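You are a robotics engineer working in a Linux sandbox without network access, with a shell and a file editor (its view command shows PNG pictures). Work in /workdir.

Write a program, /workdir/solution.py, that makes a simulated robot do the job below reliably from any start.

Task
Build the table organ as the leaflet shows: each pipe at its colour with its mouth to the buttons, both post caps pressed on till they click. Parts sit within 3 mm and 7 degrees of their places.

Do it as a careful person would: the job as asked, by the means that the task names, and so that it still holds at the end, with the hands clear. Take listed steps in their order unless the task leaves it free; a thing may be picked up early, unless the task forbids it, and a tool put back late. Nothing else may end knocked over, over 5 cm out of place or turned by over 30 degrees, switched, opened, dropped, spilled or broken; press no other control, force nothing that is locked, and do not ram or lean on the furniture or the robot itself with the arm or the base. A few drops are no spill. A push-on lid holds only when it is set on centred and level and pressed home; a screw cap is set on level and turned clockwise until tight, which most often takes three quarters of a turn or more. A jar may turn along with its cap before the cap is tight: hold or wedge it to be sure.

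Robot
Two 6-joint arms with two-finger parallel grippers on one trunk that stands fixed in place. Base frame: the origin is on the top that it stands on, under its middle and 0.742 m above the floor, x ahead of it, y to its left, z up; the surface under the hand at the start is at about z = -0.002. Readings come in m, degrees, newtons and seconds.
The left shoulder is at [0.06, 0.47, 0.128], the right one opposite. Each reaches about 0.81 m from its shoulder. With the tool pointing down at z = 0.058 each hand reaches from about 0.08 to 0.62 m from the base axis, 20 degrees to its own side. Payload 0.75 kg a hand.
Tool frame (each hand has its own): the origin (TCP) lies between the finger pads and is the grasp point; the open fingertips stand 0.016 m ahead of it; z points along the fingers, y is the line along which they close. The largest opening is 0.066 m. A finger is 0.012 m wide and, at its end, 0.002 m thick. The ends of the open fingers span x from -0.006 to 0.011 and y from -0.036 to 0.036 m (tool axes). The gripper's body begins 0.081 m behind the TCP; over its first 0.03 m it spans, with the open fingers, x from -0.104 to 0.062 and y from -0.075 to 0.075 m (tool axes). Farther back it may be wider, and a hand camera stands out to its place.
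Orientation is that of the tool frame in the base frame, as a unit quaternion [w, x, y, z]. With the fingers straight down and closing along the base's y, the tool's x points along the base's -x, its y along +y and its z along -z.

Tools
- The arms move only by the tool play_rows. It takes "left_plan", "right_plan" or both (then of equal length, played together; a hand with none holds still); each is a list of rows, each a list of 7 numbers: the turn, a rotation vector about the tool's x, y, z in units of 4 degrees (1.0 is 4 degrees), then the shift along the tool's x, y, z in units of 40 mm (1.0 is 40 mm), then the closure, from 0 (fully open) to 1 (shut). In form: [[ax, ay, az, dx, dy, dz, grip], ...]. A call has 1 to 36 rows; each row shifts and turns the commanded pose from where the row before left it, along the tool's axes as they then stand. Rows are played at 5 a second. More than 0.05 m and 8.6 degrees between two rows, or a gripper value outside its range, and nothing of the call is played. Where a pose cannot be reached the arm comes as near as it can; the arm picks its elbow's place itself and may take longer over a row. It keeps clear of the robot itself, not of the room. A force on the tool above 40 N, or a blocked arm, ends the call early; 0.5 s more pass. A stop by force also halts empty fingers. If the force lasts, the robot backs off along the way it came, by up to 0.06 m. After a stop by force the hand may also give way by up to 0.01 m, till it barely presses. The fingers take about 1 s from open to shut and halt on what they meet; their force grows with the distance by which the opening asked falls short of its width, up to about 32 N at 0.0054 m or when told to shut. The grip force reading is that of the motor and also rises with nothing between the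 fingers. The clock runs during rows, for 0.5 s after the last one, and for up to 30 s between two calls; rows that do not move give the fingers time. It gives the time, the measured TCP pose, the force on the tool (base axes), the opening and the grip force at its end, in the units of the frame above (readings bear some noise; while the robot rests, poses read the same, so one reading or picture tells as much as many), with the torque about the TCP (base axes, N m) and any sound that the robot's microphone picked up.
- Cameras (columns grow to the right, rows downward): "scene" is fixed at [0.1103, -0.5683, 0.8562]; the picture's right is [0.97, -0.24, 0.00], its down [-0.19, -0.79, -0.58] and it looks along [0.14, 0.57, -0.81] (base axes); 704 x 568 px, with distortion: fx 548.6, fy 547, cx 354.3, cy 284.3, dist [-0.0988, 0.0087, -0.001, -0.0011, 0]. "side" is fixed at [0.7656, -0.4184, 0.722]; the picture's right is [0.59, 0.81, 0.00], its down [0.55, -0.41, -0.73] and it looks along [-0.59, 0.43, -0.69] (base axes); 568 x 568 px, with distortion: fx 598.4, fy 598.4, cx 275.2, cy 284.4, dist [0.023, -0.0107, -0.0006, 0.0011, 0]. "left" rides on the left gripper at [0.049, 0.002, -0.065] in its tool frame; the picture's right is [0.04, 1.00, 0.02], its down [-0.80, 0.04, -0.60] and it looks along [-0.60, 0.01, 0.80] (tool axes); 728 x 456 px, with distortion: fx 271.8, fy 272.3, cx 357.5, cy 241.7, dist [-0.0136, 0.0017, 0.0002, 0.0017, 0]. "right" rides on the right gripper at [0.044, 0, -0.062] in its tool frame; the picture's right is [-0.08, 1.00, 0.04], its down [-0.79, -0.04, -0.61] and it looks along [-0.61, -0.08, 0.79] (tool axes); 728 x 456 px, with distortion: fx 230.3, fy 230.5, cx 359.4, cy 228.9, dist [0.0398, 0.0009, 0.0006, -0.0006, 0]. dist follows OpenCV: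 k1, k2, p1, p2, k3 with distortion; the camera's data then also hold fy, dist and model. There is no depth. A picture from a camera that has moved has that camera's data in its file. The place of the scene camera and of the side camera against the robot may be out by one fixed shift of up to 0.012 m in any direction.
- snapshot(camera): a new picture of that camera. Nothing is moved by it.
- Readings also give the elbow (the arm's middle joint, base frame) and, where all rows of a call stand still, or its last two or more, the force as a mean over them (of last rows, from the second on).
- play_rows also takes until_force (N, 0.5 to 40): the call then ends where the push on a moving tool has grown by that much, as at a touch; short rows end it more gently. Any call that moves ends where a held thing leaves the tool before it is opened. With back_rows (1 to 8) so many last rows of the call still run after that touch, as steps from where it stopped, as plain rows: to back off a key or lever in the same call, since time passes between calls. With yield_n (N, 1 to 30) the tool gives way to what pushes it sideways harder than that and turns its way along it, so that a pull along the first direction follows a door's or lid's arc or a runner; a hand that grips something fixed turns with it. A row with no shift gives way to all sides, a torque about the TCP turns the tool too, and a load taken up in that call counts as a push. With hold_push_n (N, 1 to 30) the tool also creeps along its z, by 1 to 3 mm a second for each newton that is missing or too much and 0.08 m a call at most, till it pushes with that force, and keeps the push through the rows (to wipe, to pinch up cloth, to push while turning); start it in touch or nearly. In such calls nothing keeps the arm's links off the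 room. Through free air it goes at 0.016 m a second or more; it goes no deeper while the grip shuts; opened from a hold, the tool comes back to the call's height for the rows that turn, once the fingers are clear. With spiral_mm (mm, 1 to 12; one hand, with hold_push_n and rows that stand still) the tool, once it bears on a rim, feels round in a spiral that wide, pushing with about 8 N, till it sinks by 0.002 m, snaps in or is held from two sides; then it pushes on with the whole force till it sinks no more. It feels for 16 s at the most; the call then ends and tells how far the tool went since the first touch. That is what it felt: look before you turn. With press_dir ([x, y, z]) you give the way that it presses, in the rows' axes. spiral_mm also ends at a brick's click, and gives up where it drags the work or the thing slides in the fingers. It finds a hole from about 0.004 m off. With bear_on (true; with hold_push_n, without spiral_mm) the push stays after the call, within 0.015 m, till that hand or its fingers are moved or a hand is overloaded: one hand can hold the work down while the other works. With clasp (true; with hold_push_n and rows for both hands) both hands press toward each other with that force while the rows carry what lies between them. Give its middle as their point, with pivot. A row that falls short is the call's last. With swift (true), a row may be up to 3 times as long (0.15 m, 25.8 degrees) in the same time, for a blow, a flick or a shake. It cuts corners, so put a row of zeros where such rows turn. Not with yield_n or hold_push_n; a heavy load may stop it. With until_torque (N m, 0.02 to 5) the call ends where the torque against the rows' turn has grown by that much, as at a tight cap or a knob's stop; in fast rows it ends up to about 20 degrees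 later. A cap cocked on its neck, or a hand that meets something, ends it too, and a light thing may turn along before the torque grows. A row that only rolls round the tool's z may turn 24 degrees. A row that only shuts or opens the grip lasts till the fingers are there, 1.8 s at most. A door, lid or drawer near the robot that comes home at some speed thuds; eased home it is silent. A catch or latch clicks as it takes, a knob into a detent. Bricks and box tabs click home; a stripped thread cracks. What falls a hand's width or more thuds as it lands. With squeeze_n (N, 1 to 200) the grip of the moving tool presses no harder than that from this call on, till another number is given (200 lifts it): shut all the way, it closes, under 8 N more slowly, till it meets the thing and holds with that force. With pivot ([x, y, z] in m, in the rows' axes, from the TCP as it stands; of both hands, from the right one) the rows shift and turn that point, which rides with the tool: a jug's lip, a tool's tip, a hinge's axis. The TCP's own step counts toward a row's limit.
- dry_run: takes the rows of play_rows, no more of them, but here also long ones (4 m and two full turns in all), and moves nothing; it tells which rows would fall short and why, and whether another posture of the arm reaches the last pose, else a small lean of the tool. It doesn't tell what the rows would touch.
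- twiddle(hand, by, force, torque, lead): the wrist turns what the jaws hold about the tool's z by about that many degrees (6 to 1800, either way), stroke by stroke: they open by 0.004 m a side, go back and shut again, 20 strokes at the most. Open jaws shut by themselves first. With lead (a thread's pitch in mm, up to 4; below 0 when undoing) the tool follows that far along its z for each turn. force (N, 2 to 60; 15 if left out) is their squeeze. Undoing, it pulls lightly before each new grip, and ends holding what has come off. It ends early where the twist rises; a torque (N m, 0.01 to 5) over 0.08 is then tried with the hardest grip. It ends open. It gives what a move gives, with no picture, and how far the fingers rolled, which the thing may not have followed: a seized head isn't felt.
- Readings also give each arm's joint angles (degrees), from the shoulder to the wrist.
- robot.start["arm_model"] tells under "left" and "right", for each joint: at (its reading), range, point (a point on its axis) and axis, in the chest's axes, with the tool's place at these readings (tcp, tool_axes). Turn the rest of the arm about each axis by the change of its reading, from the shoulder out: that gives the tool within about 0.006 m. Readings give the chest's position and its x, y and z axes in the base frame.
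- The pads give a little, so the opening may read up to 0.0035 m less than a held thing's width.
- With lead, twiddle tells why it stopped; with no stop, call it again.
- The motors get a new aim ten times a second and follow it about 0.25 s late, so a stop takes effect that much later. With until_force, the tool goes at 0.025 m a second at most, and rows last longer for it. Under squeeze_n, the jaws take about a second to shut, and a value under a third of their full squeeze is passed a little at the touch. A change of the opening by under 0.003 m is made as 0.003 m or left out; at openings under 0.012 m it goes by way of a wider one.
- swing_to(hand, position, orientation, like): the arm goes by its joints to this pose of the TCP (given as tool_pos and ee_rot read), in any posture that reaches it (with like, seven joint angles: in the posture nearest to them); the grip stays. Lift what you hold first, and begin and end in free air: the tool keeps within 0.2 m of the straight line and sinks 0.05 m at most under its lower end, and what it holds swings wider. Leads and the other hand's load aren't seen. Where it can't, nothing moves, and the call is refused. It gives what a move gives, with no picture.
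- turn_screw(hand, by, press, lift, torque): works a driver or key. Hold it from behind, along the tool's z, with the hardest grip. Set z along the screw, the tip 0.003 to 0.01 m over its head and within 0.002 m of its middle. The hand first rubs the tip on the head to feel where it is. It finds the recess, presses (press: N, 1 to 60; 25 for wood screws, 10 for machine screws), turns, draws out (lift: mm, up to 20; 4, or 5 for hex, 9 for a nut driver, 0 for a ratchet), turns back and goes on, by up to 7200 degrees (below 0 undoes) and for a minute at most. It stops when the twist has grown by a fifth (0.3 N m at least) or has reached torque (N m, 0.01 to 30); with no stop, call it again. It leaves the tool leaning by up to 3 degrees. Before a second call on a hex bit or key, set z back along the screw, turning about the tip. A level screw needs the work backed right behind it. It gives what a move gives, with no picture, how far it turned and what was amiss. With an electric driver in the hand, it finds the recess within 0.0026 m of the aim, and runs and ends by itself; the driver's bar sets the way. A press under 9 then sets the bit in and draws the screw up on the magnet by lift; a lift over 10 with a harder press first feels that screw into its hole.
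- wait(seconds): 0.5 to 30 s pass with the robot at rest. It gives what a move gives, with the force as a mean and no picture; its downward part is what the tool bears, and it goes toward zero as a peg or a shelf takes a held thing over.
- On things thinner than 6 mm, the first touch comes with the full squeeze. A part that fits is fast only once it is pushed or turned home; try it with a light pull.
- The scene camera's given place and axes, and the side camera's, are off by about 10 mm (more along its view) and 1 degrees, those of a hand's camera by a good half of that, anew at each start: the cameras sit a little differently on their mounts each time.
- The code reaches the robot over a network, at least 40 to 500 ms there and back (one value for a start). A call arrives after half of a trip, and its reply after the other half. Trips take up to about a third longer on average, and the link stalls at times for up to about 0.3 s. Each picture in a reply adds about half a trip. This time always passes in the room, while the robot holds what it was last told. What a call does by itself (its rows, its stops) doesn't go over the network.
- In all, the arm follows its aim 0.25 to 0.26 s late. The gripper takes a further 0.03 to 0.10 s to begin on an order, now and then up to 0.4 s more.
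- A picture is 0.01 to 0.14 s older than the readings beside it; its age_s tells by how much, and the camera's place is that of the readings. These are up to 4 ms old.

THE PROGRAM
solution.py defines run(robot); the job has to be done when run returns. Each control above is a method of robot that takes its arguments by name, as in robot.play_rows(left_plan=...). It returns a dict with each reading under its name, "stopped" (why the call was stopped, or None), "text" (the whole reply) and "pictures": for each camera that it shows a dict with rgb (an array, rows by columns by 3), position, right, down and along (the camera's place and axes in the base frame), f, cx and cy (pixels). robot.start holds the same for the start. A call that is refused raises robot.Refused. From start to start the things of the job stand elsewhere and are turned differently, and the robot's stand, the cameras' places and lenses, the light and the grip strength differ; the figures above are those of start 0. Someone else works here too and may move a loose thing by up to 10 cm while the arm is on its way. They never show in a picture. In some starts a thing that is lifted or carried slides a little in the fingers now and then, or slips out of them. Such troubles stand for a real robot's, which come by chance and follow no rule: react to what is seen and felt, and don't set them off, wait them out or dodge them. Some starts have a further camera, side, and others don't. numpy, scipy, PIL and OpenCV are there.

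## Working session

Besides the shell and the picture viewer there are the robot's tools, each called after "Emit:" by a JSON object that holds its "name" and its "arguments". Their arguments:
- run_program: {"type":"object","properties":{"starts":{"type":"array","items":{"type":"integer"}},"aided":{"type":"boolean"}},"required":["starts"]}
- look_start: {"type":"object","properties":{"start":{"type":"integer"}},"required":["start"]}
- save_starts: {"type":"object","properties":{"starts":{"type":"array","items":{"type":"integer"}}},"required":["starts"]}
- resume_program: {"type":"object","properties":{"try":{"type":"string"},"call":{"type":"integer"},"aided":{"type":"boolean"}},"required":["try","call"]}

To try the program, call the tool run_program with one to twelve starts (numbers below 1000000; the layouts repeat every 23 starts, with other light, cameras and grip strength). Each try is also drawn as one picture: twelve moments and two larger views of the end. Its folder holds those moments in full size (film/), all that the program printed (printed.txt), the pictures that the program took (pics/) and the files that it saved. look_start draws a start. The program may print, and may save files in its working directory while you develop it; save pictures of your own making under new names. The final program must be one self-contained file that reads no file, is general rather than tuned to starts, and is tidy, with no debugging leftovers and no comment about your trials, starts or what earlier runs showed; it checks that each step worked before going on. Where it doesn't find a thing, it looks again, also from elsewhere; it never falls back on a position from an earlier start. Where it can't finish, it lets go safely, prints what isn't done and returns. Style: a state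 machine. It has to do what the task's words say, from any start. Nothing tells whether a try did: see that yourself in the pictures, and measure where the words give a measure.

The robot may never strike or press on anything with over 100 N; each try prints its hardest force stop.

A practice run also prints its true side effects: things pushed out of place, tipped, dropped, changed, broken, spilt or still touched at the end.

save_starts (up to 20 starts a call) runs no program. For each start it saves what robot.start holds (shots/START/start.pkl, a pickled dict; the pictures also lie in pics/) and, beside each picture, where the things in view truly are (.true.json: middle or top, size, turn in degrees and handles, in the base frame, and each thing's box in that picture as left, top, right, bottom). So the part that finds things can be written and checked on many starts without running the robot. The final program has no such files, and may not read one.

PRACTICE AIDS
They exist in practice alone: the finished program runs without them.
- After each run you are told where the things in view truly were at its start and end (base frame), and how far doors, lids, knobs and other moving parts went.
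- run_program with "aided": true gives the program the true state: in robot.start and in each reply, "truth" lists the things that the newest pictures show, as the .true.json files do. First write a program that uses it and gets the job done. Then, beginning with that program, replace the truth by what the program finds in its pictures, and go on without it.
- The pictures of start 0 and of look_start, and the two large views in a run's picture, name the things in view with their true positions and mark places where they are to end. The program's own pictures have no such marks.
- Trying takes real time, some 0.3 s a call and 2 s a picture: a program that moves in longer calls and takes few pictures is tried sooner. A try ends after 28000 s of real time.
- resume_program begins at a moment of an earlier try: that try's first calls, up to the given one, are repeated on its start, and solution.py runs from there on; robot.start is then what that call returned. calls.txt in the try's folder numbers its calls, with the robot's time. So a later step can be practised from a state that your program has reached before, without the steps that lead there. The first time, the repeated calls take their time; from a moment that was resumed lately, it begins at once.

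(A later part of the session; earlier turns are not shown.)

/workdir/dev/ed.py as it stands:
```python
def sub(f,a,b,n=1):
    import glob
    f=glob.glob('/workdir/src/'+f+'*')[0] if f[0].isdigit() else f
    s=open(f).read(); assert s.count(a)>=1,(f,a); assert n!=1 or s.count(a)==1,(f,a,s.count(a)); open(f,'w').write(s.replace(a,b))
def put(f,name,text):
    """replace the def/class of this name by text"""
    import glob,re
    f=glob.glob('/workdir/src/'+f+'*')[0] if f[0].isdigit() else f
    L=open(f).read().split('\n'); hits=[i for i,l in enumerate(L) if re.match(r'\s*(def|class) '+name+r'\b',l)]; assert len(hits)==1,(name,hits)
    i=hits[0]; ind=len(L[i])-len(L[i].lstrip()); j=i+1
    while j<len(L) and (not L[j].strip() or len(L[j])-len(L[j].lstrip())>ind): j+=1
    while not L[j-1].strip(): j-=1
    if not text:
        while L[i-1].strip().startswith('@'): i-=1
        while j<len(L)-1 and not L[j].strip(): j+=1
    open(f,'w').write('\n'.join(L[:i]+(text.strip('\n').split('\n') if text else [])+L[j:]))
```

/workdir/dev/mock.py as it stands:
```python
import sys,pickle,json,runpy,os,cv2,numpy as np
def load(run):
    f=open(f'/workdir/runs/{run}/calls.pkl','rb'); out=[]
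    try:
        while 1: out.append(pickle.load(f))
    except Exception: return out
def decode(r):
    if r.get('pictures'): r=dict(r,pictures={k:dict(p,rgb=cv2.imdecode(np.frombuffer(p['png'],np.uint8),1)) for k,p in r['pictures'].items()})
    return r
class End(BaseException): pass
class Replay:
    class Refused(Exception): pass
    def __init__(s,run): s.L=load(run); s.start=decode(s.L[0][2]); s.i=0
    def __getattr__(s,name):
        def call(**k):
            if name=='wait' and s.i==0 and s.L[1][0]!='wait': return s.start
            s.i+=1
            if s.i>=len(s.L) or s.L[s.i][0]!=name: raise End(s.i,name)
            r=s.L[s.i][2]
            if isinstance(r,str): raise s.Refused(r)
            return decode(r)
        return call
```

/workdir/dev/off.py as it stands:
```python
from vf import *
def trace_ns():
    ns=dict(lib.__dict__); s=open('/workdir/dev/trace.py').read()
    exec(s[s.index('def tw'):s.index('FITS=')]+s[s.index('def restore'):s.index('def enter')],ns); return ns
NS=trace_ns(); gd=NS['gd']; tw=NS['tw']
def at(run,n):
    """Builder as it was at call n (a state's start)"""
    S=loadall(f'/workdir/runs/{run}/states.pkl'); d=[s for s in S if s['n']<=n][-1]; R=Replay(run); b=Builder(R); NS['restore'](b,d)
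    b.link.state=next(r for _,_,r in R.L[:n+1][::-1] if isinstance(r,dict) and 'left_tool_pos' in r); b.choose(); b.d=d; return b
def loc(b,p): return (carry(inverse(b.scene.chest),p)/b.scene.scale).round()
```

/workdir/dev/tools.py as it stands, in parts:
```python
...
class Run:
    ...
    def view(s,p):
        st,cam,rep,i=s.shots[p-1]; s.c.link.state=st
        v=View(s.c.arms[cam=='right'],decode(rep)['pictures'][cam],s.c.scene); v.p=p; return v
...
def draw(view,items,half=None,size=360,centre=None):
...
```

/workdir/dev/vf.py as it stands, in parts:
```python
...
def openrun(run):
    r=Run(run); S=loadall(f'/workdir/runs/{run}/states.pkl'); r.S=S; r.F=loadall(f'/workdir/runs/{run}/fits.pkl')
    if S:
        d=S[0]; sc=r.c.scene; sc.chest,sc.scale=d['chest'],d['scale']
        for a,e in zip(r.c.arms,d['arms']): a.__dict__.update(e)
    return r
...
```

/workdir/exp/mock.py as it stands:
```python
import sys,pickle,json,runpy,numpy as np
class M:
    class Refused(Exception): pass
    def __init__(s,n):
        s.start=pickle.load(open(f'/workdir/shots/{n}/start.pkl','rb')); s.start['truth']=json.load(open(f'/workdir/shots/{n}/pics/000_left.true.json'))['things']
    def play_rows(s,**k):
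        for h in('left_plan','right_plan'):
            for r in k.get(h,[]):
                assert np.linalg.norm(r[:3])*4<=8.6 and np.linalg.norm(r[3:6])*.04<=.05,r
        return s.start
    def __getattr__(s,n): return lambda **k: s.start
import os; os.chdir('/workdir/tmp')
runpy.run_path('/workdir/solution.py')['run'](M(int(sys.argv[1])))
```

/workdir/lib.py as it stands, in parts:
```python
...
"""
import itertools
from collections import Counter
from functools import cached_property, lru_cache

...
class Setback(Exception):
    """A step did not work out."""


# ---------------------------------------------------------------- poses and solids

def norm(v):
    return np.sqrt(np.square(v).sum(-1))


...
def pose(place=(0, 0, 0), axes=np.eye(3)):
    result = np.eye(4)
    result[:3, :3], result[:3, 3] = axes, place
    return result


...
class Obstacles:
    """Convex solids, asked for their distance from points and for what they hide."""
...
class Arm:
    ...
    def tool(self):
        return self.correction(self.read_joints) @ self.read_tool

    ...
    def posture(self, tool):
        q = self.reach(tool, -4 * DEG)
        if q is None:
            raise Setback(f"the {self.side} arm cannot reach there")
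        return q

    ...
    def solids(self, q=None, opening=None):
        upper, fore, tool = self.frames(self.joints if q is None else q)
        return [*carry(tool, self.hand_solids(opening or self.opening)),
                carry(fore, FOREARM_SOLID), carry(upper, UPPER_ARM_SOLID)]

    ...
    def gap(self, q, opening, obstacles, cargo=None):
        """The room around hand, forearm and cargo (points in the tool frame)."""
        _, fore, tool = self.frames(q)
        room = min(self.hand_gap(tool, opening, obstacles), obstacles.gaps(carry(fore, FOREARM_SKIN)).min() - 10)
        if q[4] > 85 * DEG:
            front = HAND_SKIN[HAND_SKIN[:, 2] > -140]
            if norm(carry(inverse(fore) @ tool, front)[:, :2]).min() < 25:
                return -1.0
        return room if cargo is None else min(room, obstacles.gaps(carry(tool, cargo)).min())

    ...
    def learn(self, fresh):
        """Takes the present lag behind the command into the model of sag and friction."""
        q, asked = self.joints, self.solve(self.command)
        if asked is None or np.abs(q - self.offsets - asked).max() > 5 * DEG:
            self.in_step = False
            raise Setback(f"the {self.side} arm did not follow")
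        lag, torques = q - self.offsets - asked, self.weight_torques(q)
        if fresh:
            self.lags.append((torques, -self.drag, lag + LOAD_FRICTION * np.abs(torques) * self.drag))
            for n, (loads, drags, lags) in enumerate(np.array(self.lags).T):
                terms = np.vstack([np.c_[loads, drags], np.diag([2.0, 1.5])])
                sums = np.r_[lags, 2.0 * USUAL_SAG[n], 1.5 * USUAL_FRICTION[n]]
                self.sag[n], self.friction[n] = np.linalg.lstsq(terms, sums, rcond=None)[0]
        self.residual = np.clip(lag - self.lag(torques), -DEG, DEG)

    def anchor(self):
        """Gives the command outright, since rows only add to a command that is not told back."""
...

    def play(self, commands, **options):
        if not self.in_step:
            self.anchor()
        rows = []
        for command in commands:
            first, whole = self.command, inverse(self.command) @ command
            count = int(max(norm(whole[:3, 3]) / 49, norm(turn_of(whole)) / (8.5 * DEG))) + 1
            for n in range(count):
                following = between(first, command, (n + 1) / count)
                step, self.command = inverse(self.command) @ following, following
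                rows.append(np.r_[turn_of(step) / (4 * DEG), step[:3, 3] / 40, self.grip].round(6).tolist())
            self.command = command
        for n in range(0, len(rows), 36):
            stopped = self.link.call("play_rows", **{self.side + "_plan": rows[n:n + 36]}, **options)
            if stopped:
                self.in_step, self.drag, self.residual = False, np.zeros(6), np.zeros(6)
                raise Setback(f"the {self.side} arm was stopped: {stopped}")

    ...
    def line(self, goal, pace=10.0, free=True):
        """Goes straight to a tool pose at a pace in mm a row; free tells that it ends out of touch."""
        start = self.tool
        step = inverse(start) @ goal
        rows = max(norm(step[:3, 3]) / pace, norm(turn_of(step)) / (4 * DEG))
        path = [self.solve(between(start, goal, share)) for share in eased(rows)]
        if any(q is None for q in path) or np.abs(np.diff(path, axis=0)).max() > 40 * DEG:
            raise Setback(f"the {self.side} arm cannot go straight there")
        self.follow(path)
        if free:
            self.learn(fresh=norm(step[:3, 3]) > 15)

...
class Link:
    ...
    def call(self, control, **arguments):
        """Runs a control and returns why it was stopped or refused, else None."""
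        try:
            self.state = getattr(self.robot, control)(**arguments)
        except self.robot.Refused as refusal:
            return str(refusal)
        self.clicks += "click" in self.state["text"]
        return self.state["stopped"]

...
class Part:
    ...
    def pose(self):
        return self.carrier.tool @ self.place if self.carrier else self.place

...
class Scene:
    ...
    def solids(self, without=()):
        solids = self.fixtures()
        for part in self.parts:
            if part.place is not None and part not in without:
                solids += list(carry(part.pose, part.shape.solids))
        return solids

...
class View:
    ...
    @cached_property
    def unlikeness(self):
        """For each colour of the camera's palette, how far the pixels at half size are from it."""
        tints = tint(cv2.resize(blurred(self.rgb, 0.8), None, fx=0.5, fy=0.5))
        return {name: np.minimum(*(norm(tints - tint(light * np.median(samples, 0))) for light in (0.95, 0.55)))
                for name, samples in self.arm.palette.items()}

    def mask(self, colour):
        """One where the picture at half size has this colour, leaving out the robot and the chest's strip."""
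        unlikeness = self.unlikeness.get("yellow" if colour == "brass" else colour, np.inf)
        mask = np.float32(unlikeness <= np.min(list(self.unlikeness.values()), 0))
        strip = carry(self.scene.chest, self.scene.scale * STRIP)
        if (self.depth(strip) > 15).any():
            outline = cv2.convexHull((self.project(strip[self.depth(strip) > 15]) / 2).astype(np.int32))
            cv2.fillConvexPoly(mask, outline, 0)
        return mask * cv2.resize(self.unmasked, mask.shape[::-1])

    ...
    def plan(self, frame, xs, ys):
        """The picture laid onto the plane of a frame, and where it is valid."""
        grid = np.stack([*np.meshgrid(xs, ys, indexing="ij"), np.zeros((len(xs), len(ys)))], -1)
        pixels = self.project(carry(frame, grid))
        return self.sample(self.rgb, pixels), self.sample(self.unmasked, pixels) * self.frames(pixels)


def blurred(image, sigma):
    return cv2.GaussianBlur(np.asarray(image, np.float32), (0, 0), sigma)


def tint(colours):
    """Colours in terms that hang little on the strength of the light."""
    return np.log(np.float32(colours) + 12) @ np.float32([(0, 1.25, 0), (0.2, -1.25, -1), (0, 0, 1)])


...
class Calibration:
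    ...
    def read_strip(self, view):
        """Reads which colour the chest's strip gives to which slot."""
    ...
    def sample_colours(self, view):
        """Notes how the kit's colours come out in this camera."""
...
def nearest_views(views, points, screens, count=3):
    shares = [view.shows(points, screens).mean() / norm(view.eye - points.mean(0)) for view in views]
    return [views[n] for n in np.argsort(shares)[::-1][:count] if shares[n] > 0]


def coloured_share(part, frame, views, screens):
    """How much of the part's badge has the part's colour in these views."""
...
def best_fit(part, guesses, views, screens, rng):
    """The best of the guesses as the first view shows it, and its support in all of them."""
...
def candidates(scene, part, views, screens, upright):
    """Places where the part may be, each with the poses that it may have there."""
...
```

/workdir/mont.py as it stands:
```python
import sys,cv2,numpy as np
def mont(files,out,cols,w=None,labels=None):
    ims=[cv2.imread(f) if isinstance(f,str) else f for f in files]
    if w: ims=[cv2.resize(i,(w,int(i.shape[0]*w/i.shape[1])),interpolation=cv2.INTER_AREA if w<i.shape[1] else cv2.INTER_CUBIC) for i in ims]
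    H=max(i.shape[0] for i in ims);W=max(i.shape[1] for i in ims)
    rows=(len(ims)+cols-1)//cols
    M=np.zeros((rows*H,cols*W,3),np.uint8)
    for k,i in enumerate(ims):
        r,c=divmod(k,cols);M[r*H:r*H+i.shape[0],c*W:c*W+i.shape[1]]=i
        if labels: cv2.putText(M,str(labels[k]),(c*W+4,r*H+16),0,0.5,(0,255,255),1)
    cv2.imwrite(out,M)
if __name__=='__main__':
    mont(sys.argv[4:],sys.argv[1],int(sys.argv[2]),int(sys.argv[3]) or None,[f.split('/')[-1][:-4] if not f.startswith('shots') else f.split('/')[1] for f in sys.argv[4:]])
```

View /workdir/tmp/m.png

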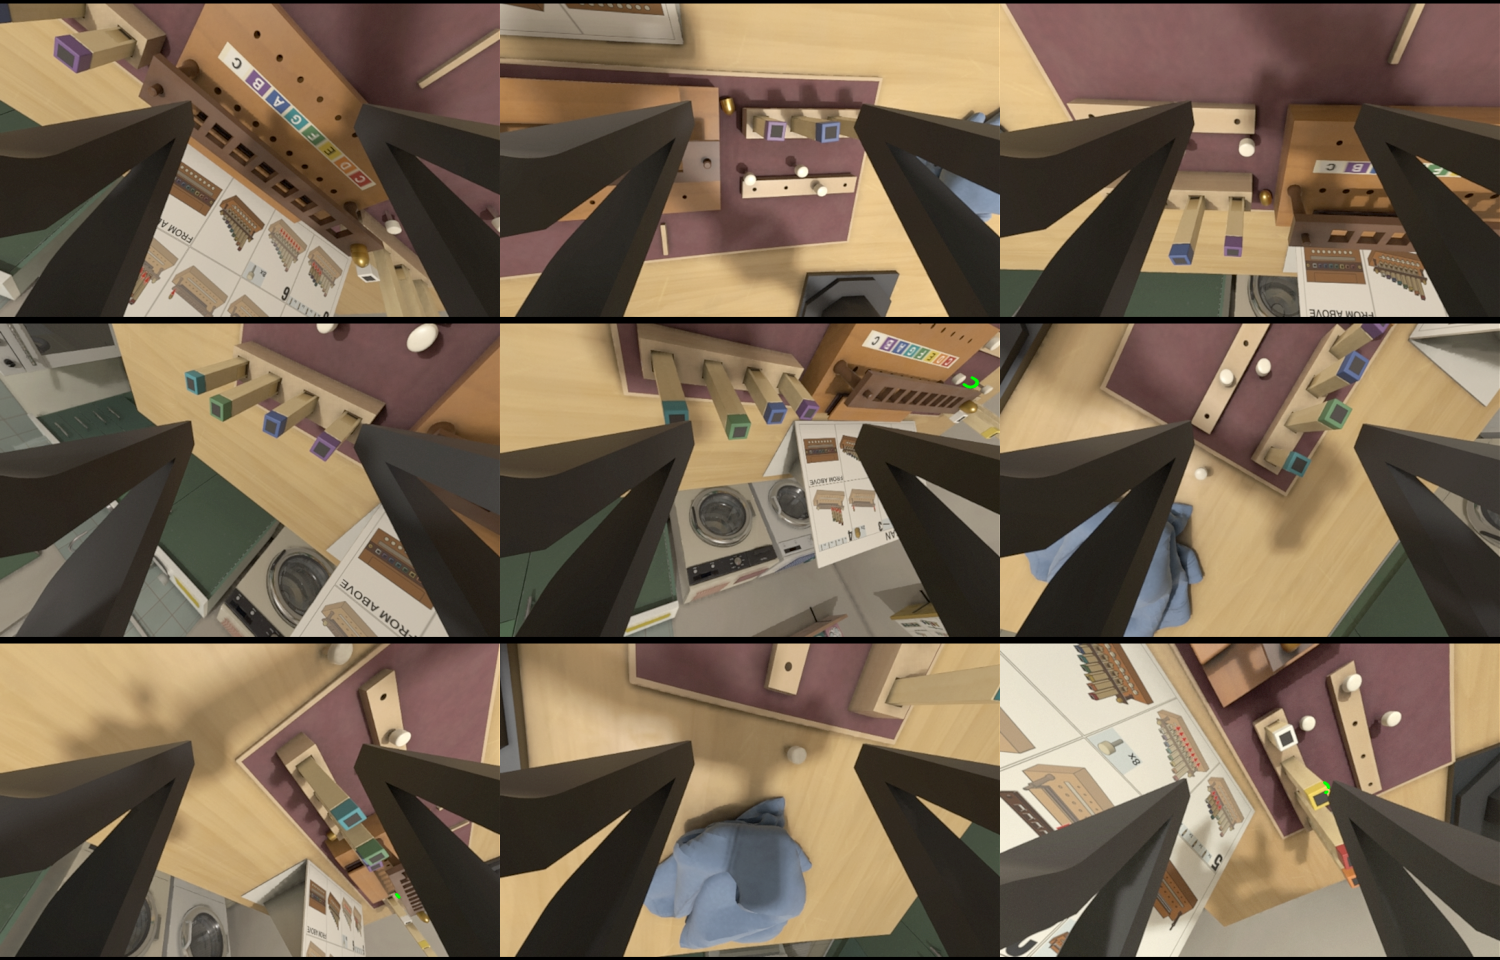

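```bash
cd /workdir && cat > tmp/t32.py <<'E'
from off import *
b=at('013_start3',271); sc=b.scene; p=b.part
r=openrun('013_start3'); r.c.scene.parts=sc.parts
V=[r.view(k) for k in (101,102,103,104,105,106,107,108,109,110,111,112)]
scr=Obstacles(sc.solids([p]))
for views in (V[:3],V):
  for pts,gs in candidates(sc,p,views,scr,False):
    near=nearest_views(views,pts,scr); f,s=best_fit(p,gs,near,scr,b.rng); print(loc(b,pts[0]),len(gs),[v.p for v in near],s,f is not None and coloured_share(p,f,near,scr))
  print()
ims=[]
for k,c in ((102,(332,150)),(103,(387,280))):
    v=r.view(k); ims.append(draw(v,[],30,300,np.array(c))); m=v.mask('brass'); m=cv2.resize(m,None,fx=2,fy=2,interpolation=0); ims.append(cv2.resize(np.uint8(255*np.dstack([m]*3))[c[1]-30:c[1]+30,c[0]-30:c[0]+30],(300,300),interpolation=0))
    print(v.rgb[c[1]-6:c[1]+7:3,c[0]-6:c[0]+7:3].reshape(5,-1)); print({n:np.median(s,0).round() for n,s in v.arm.palette.items()})
mont(ims,'tmp/m.png',4,None,None)
E
./py tmp/t32.py
```

```text
[[104  69  26 173 135  61 255 252 159 145 108  43  76  50  19]
 [ 97  62  22 146 107  43 255 255 192 166 131  63  87  59  22]
 [ 91  55  16 145 106  43 255 255 200 211 184 118  91  60  18]
 [ 81  44  10 119  81  28 240 213 150 250 225 163  91  60  17]
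 [ 75  40  14  95  58  17 147 109  48 160 124  61  79  50  14]]
{'dark': array([35., 32., 28.]), 'red': array([151.,  51.,  39.], dtype=float32), 'orange': array([175., 101.,  41.], dtype=float32), 'yellow': array([193., 162.,  53.], dtype=float32), 'green': array([ 74., 108.,  67.], dtype=float32), 'teal': array([ 54., 120., 118.], dtype=float32), 'blue': array([ 60.,  76., 118.], dtype=float32), 'purple': array([102.,  68., 108.], dtype=float32), 'white': array([216., 204., 182.], dtype=float32), 'chest': array([152., 100.,  52.], dtype=float32), 'mat': array([86., 54., 52.], dtype=float32), 'wood': array([190., 161., 126.], dtype=float32)}
[[ 62  36  14  84  53  20  77  44  15  64  35  17  23   8   3]
 [ 81  53  14 127  92  37 106  71  24  79  43  10  55  29  13]
 [112  80  27 255 234 161 154 116  54 124  89  45  71  38  11]
 [116  84  31 230 196 119 160 121  55  94  56  15  76  39   9]
 [105  74  28 139 102  42 126  90  36  92  54  14  79  40  10]]
{'dark': array([35., 32., 28.]), 'red': array([151.,  51.,  39.], dtype=float32), 'orange': array([175., 101.,  41.], dtype=float32), 'yellow': array([193., 162.,  53.], dtype=float32), 'green': array([ 74., 108.,  67.], dtype=float32), 'teal': array([ 54., 120., 118.], dtype=float32), 'blue': array([ 60.,  76., 118.], dtype=float32), 'purple': array([102.,  68., 108.], dtype=float32), 'white': array([216., 204., 182.], dtype=float32), 'chest': array([152., 100.,  52.], dtype=float32), 'mat': array([86., 54., 52.], dtype=float32), 'wood': array([190., 161., 126.], dtype=float32)}
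```

View /workdir/tmp/m.png

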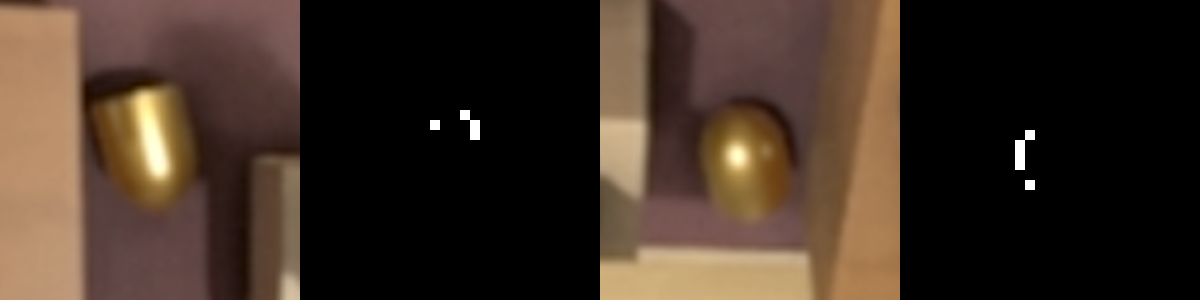

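```bash
cd /workdir && cat tmp/t18.py; for r in 011_start0 011_start15 011_start19 011_start2 011_start3 011_start6 011_start8 011_start9; do ls runs/$r | tr '\n' ' '; ls runs/$r/pics | grep -c png; done; grep -h "spot brass" runs/013*/log.txt | grep -v NO
```

```text
from tools import *
ims=[]
for n in map(int,sys.argv[1:]):
    r=Run(f'011_start{n}'); sc=r.c.scene; rng=np.random.default_rng(0); T=truthparts(r)
    r.c.calibration.read_strip(r.view(3))
    for p in range(3,29): r.c.calibration.sample_colours(r.view(p))
    V=[r.view(p) for p in (29,30,31,32,34,36,37,38,39,41) if p<=len(r.shots)]; sc.parts=kit_parts(sc.scale); print(n,r.c.calibration.order==list(PIPES))
    cs=lib.coloured_share; bf=lib.best_fit; L=[]
    def bf2(part,g,vs,S,rng):
        f=bf(part,g,vs,S,rng)
        if f[1]: L.append(type('F',(),dict(support=f[1],views=vs,screens=S,col=cs(part,f[0],vs,S))))
        return f
    lib.best_fit=bf2
    for p in sorted(sc.parts,key=lambda p:p.kind=='cap'):
        L.clear(); t=time.time(); p.place=detect(sc,p,V,p.kind!='cap',rng)
        e=min([norm(q.middle-p.middle) for q in T if q.name==p.name],default=-1) if p.place is not None else None
        if e is None or e>12 or e<0 or L[-1].support<.55 or L[-1].col<.4: print('  ',p.name,e and round(e,1),None if e is None else round(p.place[2,2],2),' '.join('%.2f/%.2f'%(f.support,f.col) for f in L if f.col>.1),'t',round(time.time()-t,1))
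        if e is not None and (e>13 or e<0): ims.append(draw(L[-1].views[0],[(p.shape,p.place)],L[-1].screens,size=200))
    lib.best_fit=bf
mont(ims,'tmp/m.png',7)
cal.pkl calls.pkl calls.txt film film.png log.txt pics printed.txt sight.pkl solution.py 27
cal.pkl calls.pkl calls.txt film film.png log.txt pics printed.txt sight.pkl solution.py 46
cal.pkl calls.pkl calls.txt film film.png log.txt pics printed.txt sight.pkl solution.py 46
cal.pkl calls.pkl calls.txt film film.png log.txt pics printed.txt sight.pkl solution.py 46
cal.pkl calls.pkl calls.txt film film.png log.txt pics printed.txt sight.pkl solution.py 46
cal.pkl calls.pkl calls.txt film film.png log.txt pics printed.txt sight.pkl solution.py 46
cal.pkl calls.pkl calls.txt film film.png log.txt pics printed.txt sight.pkl solution.py 46
cal.pkl calls.pkl calls.txt film film.png log.txt pics printed.txt sight.pkl solution.py 46
 117  219.8 p36  spot brass cap False [-166.  317.  -30.] [ 0.41  0.91 -0.08] 
 230  375.5 p84  spot brass cap False [-171. -321.  -33.] [ 0.6  -0.79 -0.1 ] 
 316  508.1 p114 spot brass cap False [ -6. 344. -48.] [-0.02  0.    1.  ] 
 114  228.1 p36  spot brass cap False [-210.  253.  -38.] [ 0.96 -0.26  0.07] 
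 253  435.2 p103 spot brass cap False [-263. -266.  -37.] [ 0.71 -0.7  -0.04] 
 118  229.8 p36  spot brass cap False [-164.  315.  -39.] [-0.44  0.89 -0.09] 
 118  229.8 p36  spot brass cap False [-191. -304.  -41.] [ 0.34 -0.94  0.07] 
```

```bash
cd /workdir && cat > tmp/t33.py <<'E'
from tools import *
ims=[]
for n in (15,19,2,3,6,8,9):
    r=Run(f'011_start{n}'); sc=r.c.scene
    r.c.calibration.read_strip(r.view(3))
    for p in range(3,29): r.c.calibration.sample_colours(r.view(p))
    for p in (34,41):
        v=r.view(p); pal={k:np.median(s,0) for k,s in v.arm.palette.items()}
        T=tint(blurred(v.rgb,.8)); y,c=tint(pal['yellow']),tint(pal['chest'])
        s=v.arm.sign; fr=sc.chest@pose(-36*Z); xs=np.arange(-330,-30,1.5)[::-1]; ys=(np.arange(150,450,1.5)*s)[::-s]
        col,val=v.plan(fr,xs,ys); t=tint(col); d=(y-c)[1:]; g=((t-c)[...,1:]@d)/(d@d)
        ims+=[np.uint8(col[...,::-1]),cv2.applyColorMap(np.uint8(np.clip(g,0,1)*255),cv2.COLORMAP_TURBO)]
        print(n,p,y,c,tint(pal['orange']),tint(pal['wood']))
mont(ims,'tmp/m.png',8,None,None)
E
./py tmp/t33.py | head -4
```

```text
15 34 [ 1.    0.35 -0.89] [ 0.9   0.62 -0.4 ] [ 0.92  0.78 -0.54] [ 0.99  0.3  -0.34]
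15 41 [ 1.07  0.27 -1.02] [ 0.99  0.57 -0.51] [ 0.99  0.76 -0.67] [ 1.01  0.3  -0.53]
19 34 [ 1.    0.22 -1.05] [ 0.91  0.51 -0.59] [ 0.92  0.67 -0.77] [ 0.99  0.2  -0.42]
19 41 [ 1.05  0.22 -0.93] [ 0.96  0.47 -0.48] [ 0.97  0.67 -0.68] [ 1.02  0.21 -0.29]
```

View /workdir/tmp/m.png

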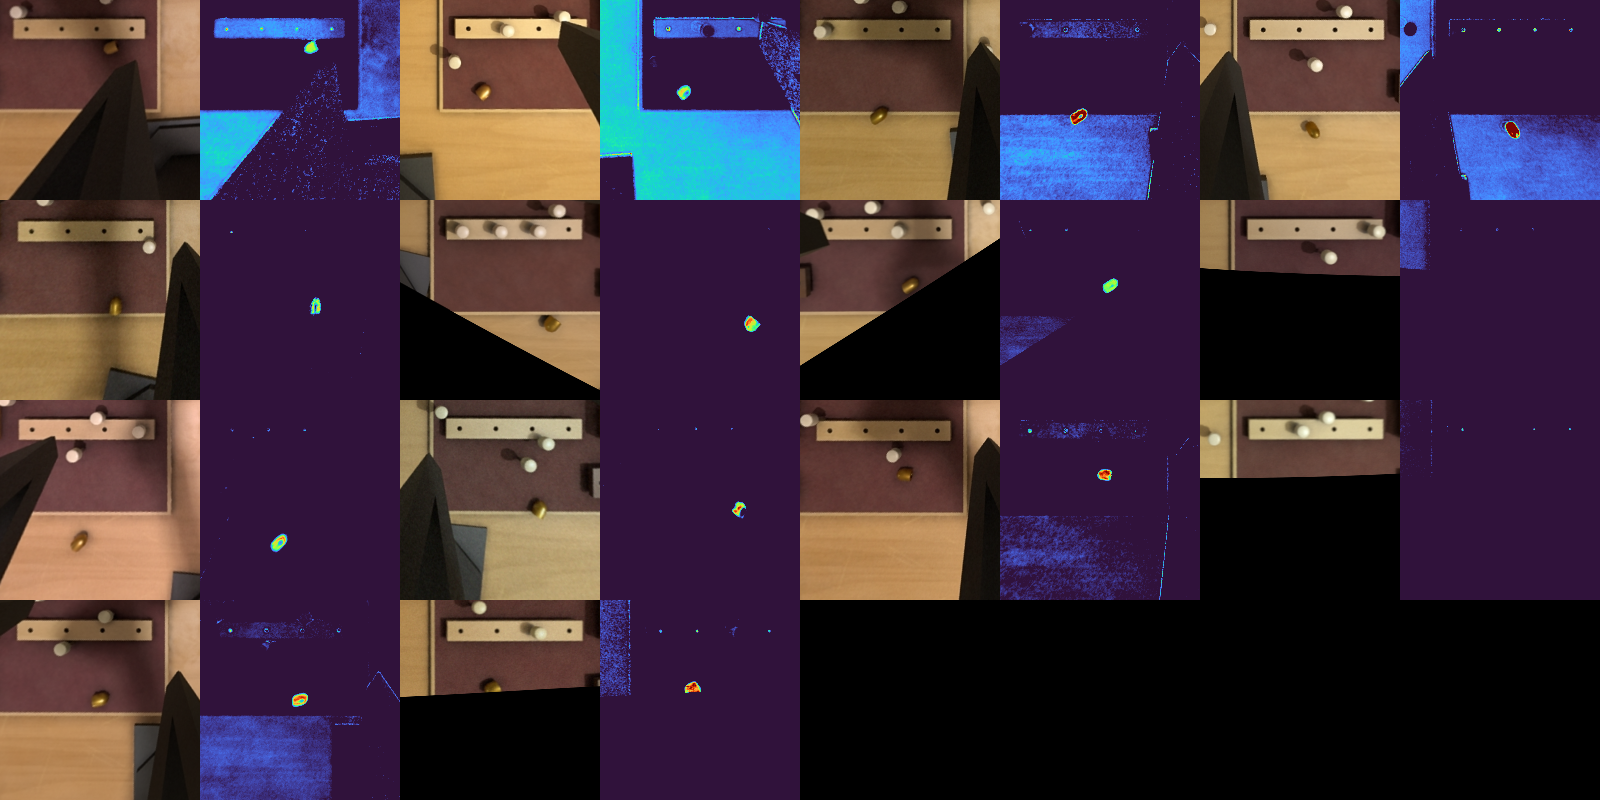

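```bash
cd /workdir && cp -r src tmp/src_ctx4 && cat > tmp/e1.py <<'E'
from ed import *
sub('10','import itertools\nfrom collections import Counter\n','import heapq\nimport itertools\nfrom contextlib import suppress\n')
sub('10','''    """A step did not work out."""
''','''    """A step did not work out."""


class NoWay(Setback):
    """No motion was found for a step, so nothing has moved."""
''')
# ---- view
put('50','unlikeness','''
    def colours(self):
        """For each colour of the camera's palette and for brass, where the picture at half size has it."""
        tints = tint(cv2.resize(blurred(self.rgb, 0.8), None, fx=0.5, fy=0.5))
        palette = {name: np.median(samples, 0) for name, samples in self.arm.palette.items()}
        nearest = np.argmin([np.minimum(norm(tints - tint(0.95 * colour)), norm(tints - tint(0.55 * colour)))
                             for colour in palette.values()], 0)
        brown, yellow = tint(palette["chest"])[1:], tint(palette["yellow"])[1:]
        gold = (tints[..., 1:] - brown) @ (yellow - brown) / norm(yellow - brown) ** 2
        around = cv2.morphologyEx(blurred(gold, 2), cv2.MORPH_OPEN, np.ones((35, 35)))
        brass = (gold > np.maximum(around + 0.2, 0.3)) & (tints[..., 1] > yellow[0] - 0.1)
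        return {"brass": brass} | {name: nearest == n for n, name in enumerate(palette)}
''')
sub('50','''        unlikeness = self.unlikeness.get("yellow" if colour == "brass" else colour, np.inf)
        mask = np.float32(unlikeness <= np.min(list(self.unlikeness.values()), 0))
''','''        mask = np.float32(self.colours[colour])
''')
sub('50','return {"brass": brass} | {name: nearest == n for n, name in enumerate(palette)}','return {"brass": brass, **{name: nearest == n for n, name in enumerate(palette)}}')
# ---- arm
sub('20','return -1.0\n','return -5.0\n')
sub('20','raise Setback(f"the {self.side} arm cannot reach there")','raise NoWay(f"the {self.side} arm cannot reach there")')
sub('20','raise Setback(f"the {self.side} arm cannot go straight there")','raise NoWay(f"the {self.side} arm cannot go straight there")')
sub('20','''                self.in_step, self.drag, self.residual = False, np.zeros(6), np.zeros(6)
''','''                self.lose_step()
''')
sub('20','''    def play(self, commands, **options):''','''    def lose_step(self):
        self.in_step, self.drag, self.residual = False, np.zeros(6), np.zeros(6)

    def play(self, commands):''')
sub('20','rows[n:n + 36]}, **options)','rows[n:n + 36]})')
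sub('20','''            self.in_step = False
            raise Setback(f"the {self.side} arm did not follow")''','''            self.lose_step()
            raise Setback(f"the {self.side} arm did not follow")''')
put('20','shift','''
    def feel(self):
        """Lets the held part sink as far as it goes, feeling round for the way in where it bears on a rim."""
        self.link.call("play_rows", **{self.side + "_plan": [[0] * 6 + [self.grip]] * 3},
                       hold_push_n=2, spiral_mm=4, press_dir=(-self.tool[2, :3]).tolist())
        self.lose_step()
        self.anchor()
''')
sub('20','''self.clicks += "click" in self.state["text"]''','''self.clicks += any(sound in str(self.state.get("heard")) for sound in ("click", "snap"))''')
E
./py tmp/e1.py; python3 --version; grep -h "python\|Python" runs/01*/printed.txt | head -2; ./lg 013_start3 117 200 "travel" | head -90
```

```text
Python 3.13.15
117 p36 spot dark rack True [-165. -24. -36.] [0. -0.0 1.] 
117 p36 sight red pipe l 34 0.6 167 [1.2 -0.3 0.8 -0.1 -0.0 0.0]
117 p36 sight red pipe l 35 0.7 165 [0.1 -0.1 -0.2 0.0 0.0 0.]
117 p36 sight red pipe l 33 0.6 175 [0.4 5.9 0.4 -1.5 0.1 0.0]
117 p36 sight red pipe l 36 0.7 29 [0.1 1.5 0.0 -0.1 -0.4 -0.1]
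117 p36 sight red pipe r 29 0.5 36 [-3.9 0.1 -0.8 -0.0 0.6 -0.2]
117 p36 spot red pipe True [34. 319. -48.] [0.0 -0.0 1.] [0.2 0. 0. -0.6]
117 p36 sight orange pipe l 34 0.7 120 [0.8 0.0 -0.6 0.1 0.7 1.1]
117 p36 sight orange pipe l 33 0.6 169 [-2.3 4.0 0.5 -0.4 1.2 -0.2]
117 p36 sight orange pipe l 35 0.7 86 [-3.8 0.7 4.0 0.2 1.2 0.0]
117 p36 sight orange pipe l 36 0.7 62 [-1.7 1.7 0.3 0.3 0.8 0.1]
117 p36 sight orange pipe r 29 0.5 29 [-0.8 -0.1 0.0 -0.0 1.3 3.4]
117 p36 spot orange pipe True [40. 373. -47.] [-0.0 0. 1.] [0.1 0. 0. -0.6]
117 p36 sight yellow pipe l 33 0.6 160 [0.4 0.4 -0.5 -0.1 0.1 0.1]
117 p36 sight yellow pipe l 34 0.7 150 [-0.1 -3.6 1.1 -0.5 -0.7 -0.6]
117 p36 sight yellow pipe l 35 0.8 150 [-0.4 -3.6 0.0 0.5 0.3 -0.2]
117 p36 sight yellow pipe r 29 0.3 55 [-4.3 -0.3 -2.5 -0.4 -0.8 -0.3]
117 p36 spot yellow pipe True [36. 266. -47.] [0. -0. 1.] [0. -0.3 -0.4 -0.1]
117 p36 sight green pipe r 29 0.7 150 [0.2 0.2 -0.3 -0.0 0.0 0.1]
117 p36 sight green pipe r 28 0.7 144 [1.8 -5.1 -0.7 1.0 1.1 0.6]
117 p36 sight green pipe r 30 0.8 127 [-0.6 -0.3 -0.6 0.3 0.0 0.5]
117 p36 sight green pipe l 34 0.6 116 [-1.0 -0.4 5.5 -2.7 -2.8 0.4]
117 p36 spot green pipe True [35. -319. -50.] [0. 0. 1.] [0. 0. 0. 0.]
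117 p36 sight teal pipe r 30 0.8 112 [0.1 0.0 -0.4 0.0 0.0 0.1]
117 p36 sight teal pipe r 29 0.6 82 [-0.7 -0.7 2.7 -0.3 0.8 0.4]
117 p36 sight teal pipe r 28 0.7 141 [2.3 -3.6 -1.2 1.7 1.2 0.7]
117 p36 sight teal pipe l 34 0.6 79 [1.6 -0.9 5.7 2. 1.0 -0.5]
117 p36 spot teal pipe True [33. -375. -50.] [0.0 0. 1.] [0.1 0. 0. 0.]
117 p36 sight blue pipe r 28 0.7 135 [0.5 -0.2 -0.7 0.1 0.1 0.1]
117 p36 sight blue pipe r 29 0.7 135 [-0.5 3.7 -1.0 -1.2 -0.2 0.5]
117 p36 sight blue pipe l 34 0.5 94 [-1.2 -0.7 3.4 -2.6 3.1 -0.6]
117 p36 sight blue pipe r 30 0.6 18 [-1.3 2.0 0.6 0.5 -0.3 -0.0]
117 p36 spot blue pipe True [34. -266. -50.] [0.0 -0.0 1.] [0. 0. 0. 0.]
117 p36 sight purple pipe r 28 0.7 110 [0.1 -0.0 -0.2 -0.2 -0.0 -1.4]
117 p36 sight purple pipe r 29 0.6 135 [-0.2 0.6 -1.0 0.0 -0.5 -0.1]
117 p36 sight purple pipe r 31 0.7 96 [-0.7 0.6 0.1 -0.2 -0.0 0.8]
117 p36 sight purple pipe l 34 0.6 142 [1. -1.6 1.2 -1.7 -2. -1.6]
117 p36 sight purple pipe l 32 0.6 16 [0.3 -0.2 -0.0 0.0 -0.1 -1.3]
117 p36 spot purple pipe True [33. -210. -47.] [0.0 -0.0 1.] [0.6 -0.2 0. 0.0]
117 p36 sight white pipe l 33 0.6 98 [-0.0 -0.0 0.0 -0.1 -0.0 0.1]
117 p36 sight white pipe l 34 0.7 123 [-0.6 -1.5 2.0 -1.1 0.4 1.0]
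117 p36 sight white pipe l 35 0.6 66 [-0.0 -3.3 -0.4 -0.8 0.8 0.0]
117 p36 sight white pipe r 29 0.6 108 [-3.4 -0.1 0.5 -0.5 0.4 -0.6]
117 p36 sight white pipe l 32 0.5 19 [-1.2 0.6 -0.2 1.2 1.1 0.7]
117 p36 spot white pipe True [37. 210. -48.] [-0.0 -0.0 1.] [0.2 0. -0.3 -0.4]
117 p36 spot white button True [-75. 211. -44.] [-0.0 -0.0 1.] 
117 p36 spot white button True [-2. 395. -45.] [-0.0 0.0 1.] 
117 p36 spot white button True [-114. 279. -43.] [0. 0.0 1.] 
117 p36 spot white button True [-43. -454. -56.] [-0.0 0.0 1.] 
117 p36 spot white button True [-13. 225. -41.] [-0. -0. 1.] 
117 p36 spot white button True [-75. -319. -42.] [0. -0.0 1.] 
117 p36 spot white button True [102. 323. -24.] [0.0 0.0 1.] 
117 p36 spot white button True [123. 297. -48.] [0.0 0. 1.] 
117 p36 spot brass cap False [-166. 317. -30.] [0.4 0.9 -0.0] 
117 p36 spot brass cap False NO
117 p36 STATE pick rack cpu 38
117 p36 chain l(h4 p20 a-90)
121 p37 confirm True [0.1 0.1 -1.4] [-0.1 0.0 -0.0] [-164.6 -23.4 -37.7]
122 p37 line l 19 err(tool) [-0.1 2.9 -1.2 -0.1 -0.1 -0.0]
123 p37 line l 13 err(tool) [0.5 -0.4 -0.0 0.0 0.1 -0.1]
124 p37 grip l 41.60
125 p37 line l 35 err(tool) [2.8 0.0 4.2 0.0 0.5 -0.2]
125 p37 STATE carry_on rack cpu 38
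126 p38 sight dark rack l 38 0.8 288 [-0.1 0.1 -0.7 -0.1 0.0 0.0]
126 p38 chain l(h3 p20 a-90)
126 p38 STATE insert rack cpu 38
132 p40 sight dark rack l 40 0.8 289 [0.2 -0.4 0.4 0.1 0.0 -0.0]
133 p41 sight dark rack l 40 0.8 289 [-0. 0. 0. -0. -0. -0.]
133 p41 sight chest chest l 40 0.7 106 [-0.5 -0.4 -0.4 0.1 0.1 0.0]
133 p41 sight dark rack r 41 0.7 190 [1.7 -0.4 -0.0 0.1 0.0 -0.3]
133 p41 sight chest chest r 41 0.8 244 [0.3 0.0 -0.2 0.1 0.4 -0.2]
133 p41 measure [0.5 0.3 43.9] over entry 25.1 lean [-0.3 0.2] yaw -0.0 vs model [0.7 -0.3 0.3]
134 p41 line l 12 err(tool) [1.2 -0.2 1.1 0.3 0.4 -0.0]
135 p42 sight dark rack l 42 0.8 288 [-0.2 0.1 0.2 -0.2 -0.1 0.0]
136 p43 sight dark rack l 42 0.8 288 [0. 0. -0. 0. -0. 0.]
136 p43 sight chest chest l 42 0.8 96 [-0.1 -0.0 -0.1 -0.0 0.1 0.1]
136 p43 sight dark rack r 43 0.8 296 [1.4 -0.0 -0.2 0.1 0.6 -0.1]
136 p43 sight chest chest r 43 0.8 240 [0.2 0. -0.3 0.1 0.4 -0.2]
136 p43 measure [-1.6 -2.4 31.0] over entry 12.2 lean [0.4 -0.3] yaw 0.0 vs model [0.5 0.0 0.2]
137 p43 shift [1.0 1.3 -5.2] err [-0.3 -2.5 1.8]
138 p44 sight dark rack l 44 0.8 288 [0.0 0.0 -0.1 0.0 0.0 0.0]
139 p45 sight dark rack l 44 0.8 288 [0. -0. 0. 0. -0.0 -0.]
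139 p45 sight chest chest l 44 0.7 95 [0.0 0.1 0.0 0.0 0.1 0.1]
139 p45 sight dark rack r 45 0.9 334 [1.2 -0.1 -0.2 0.1 0.7 -0.1]
139 p45 sight chest chest r 45 0.8 245 [0.1 0.1 -0.3 0.1 0.4 -0.3]
139 p45 measure [-1.1 -3.7 27.8] over entry 9.0 lean [0.4 -0.0] yaw 0.2 vs model [0.4 -0.1 0.2]
140 p45 shift [0.6 3.8 -6.5] err [-2.1 -2.9 -2.0]
141 p46 sight dark rack l 46 0.8 288 [0.2 0.0 -0.1 0.0 -0.0 -0.0]
142 p47 sight dark rack l 46 0.8 288 [0. 0. 0. 0. -0. 0.]
142 p47 sight chest chest l 46 0.7 88 [-0.4 -0.4 -0.2 0.1 0.1 0.0]
```

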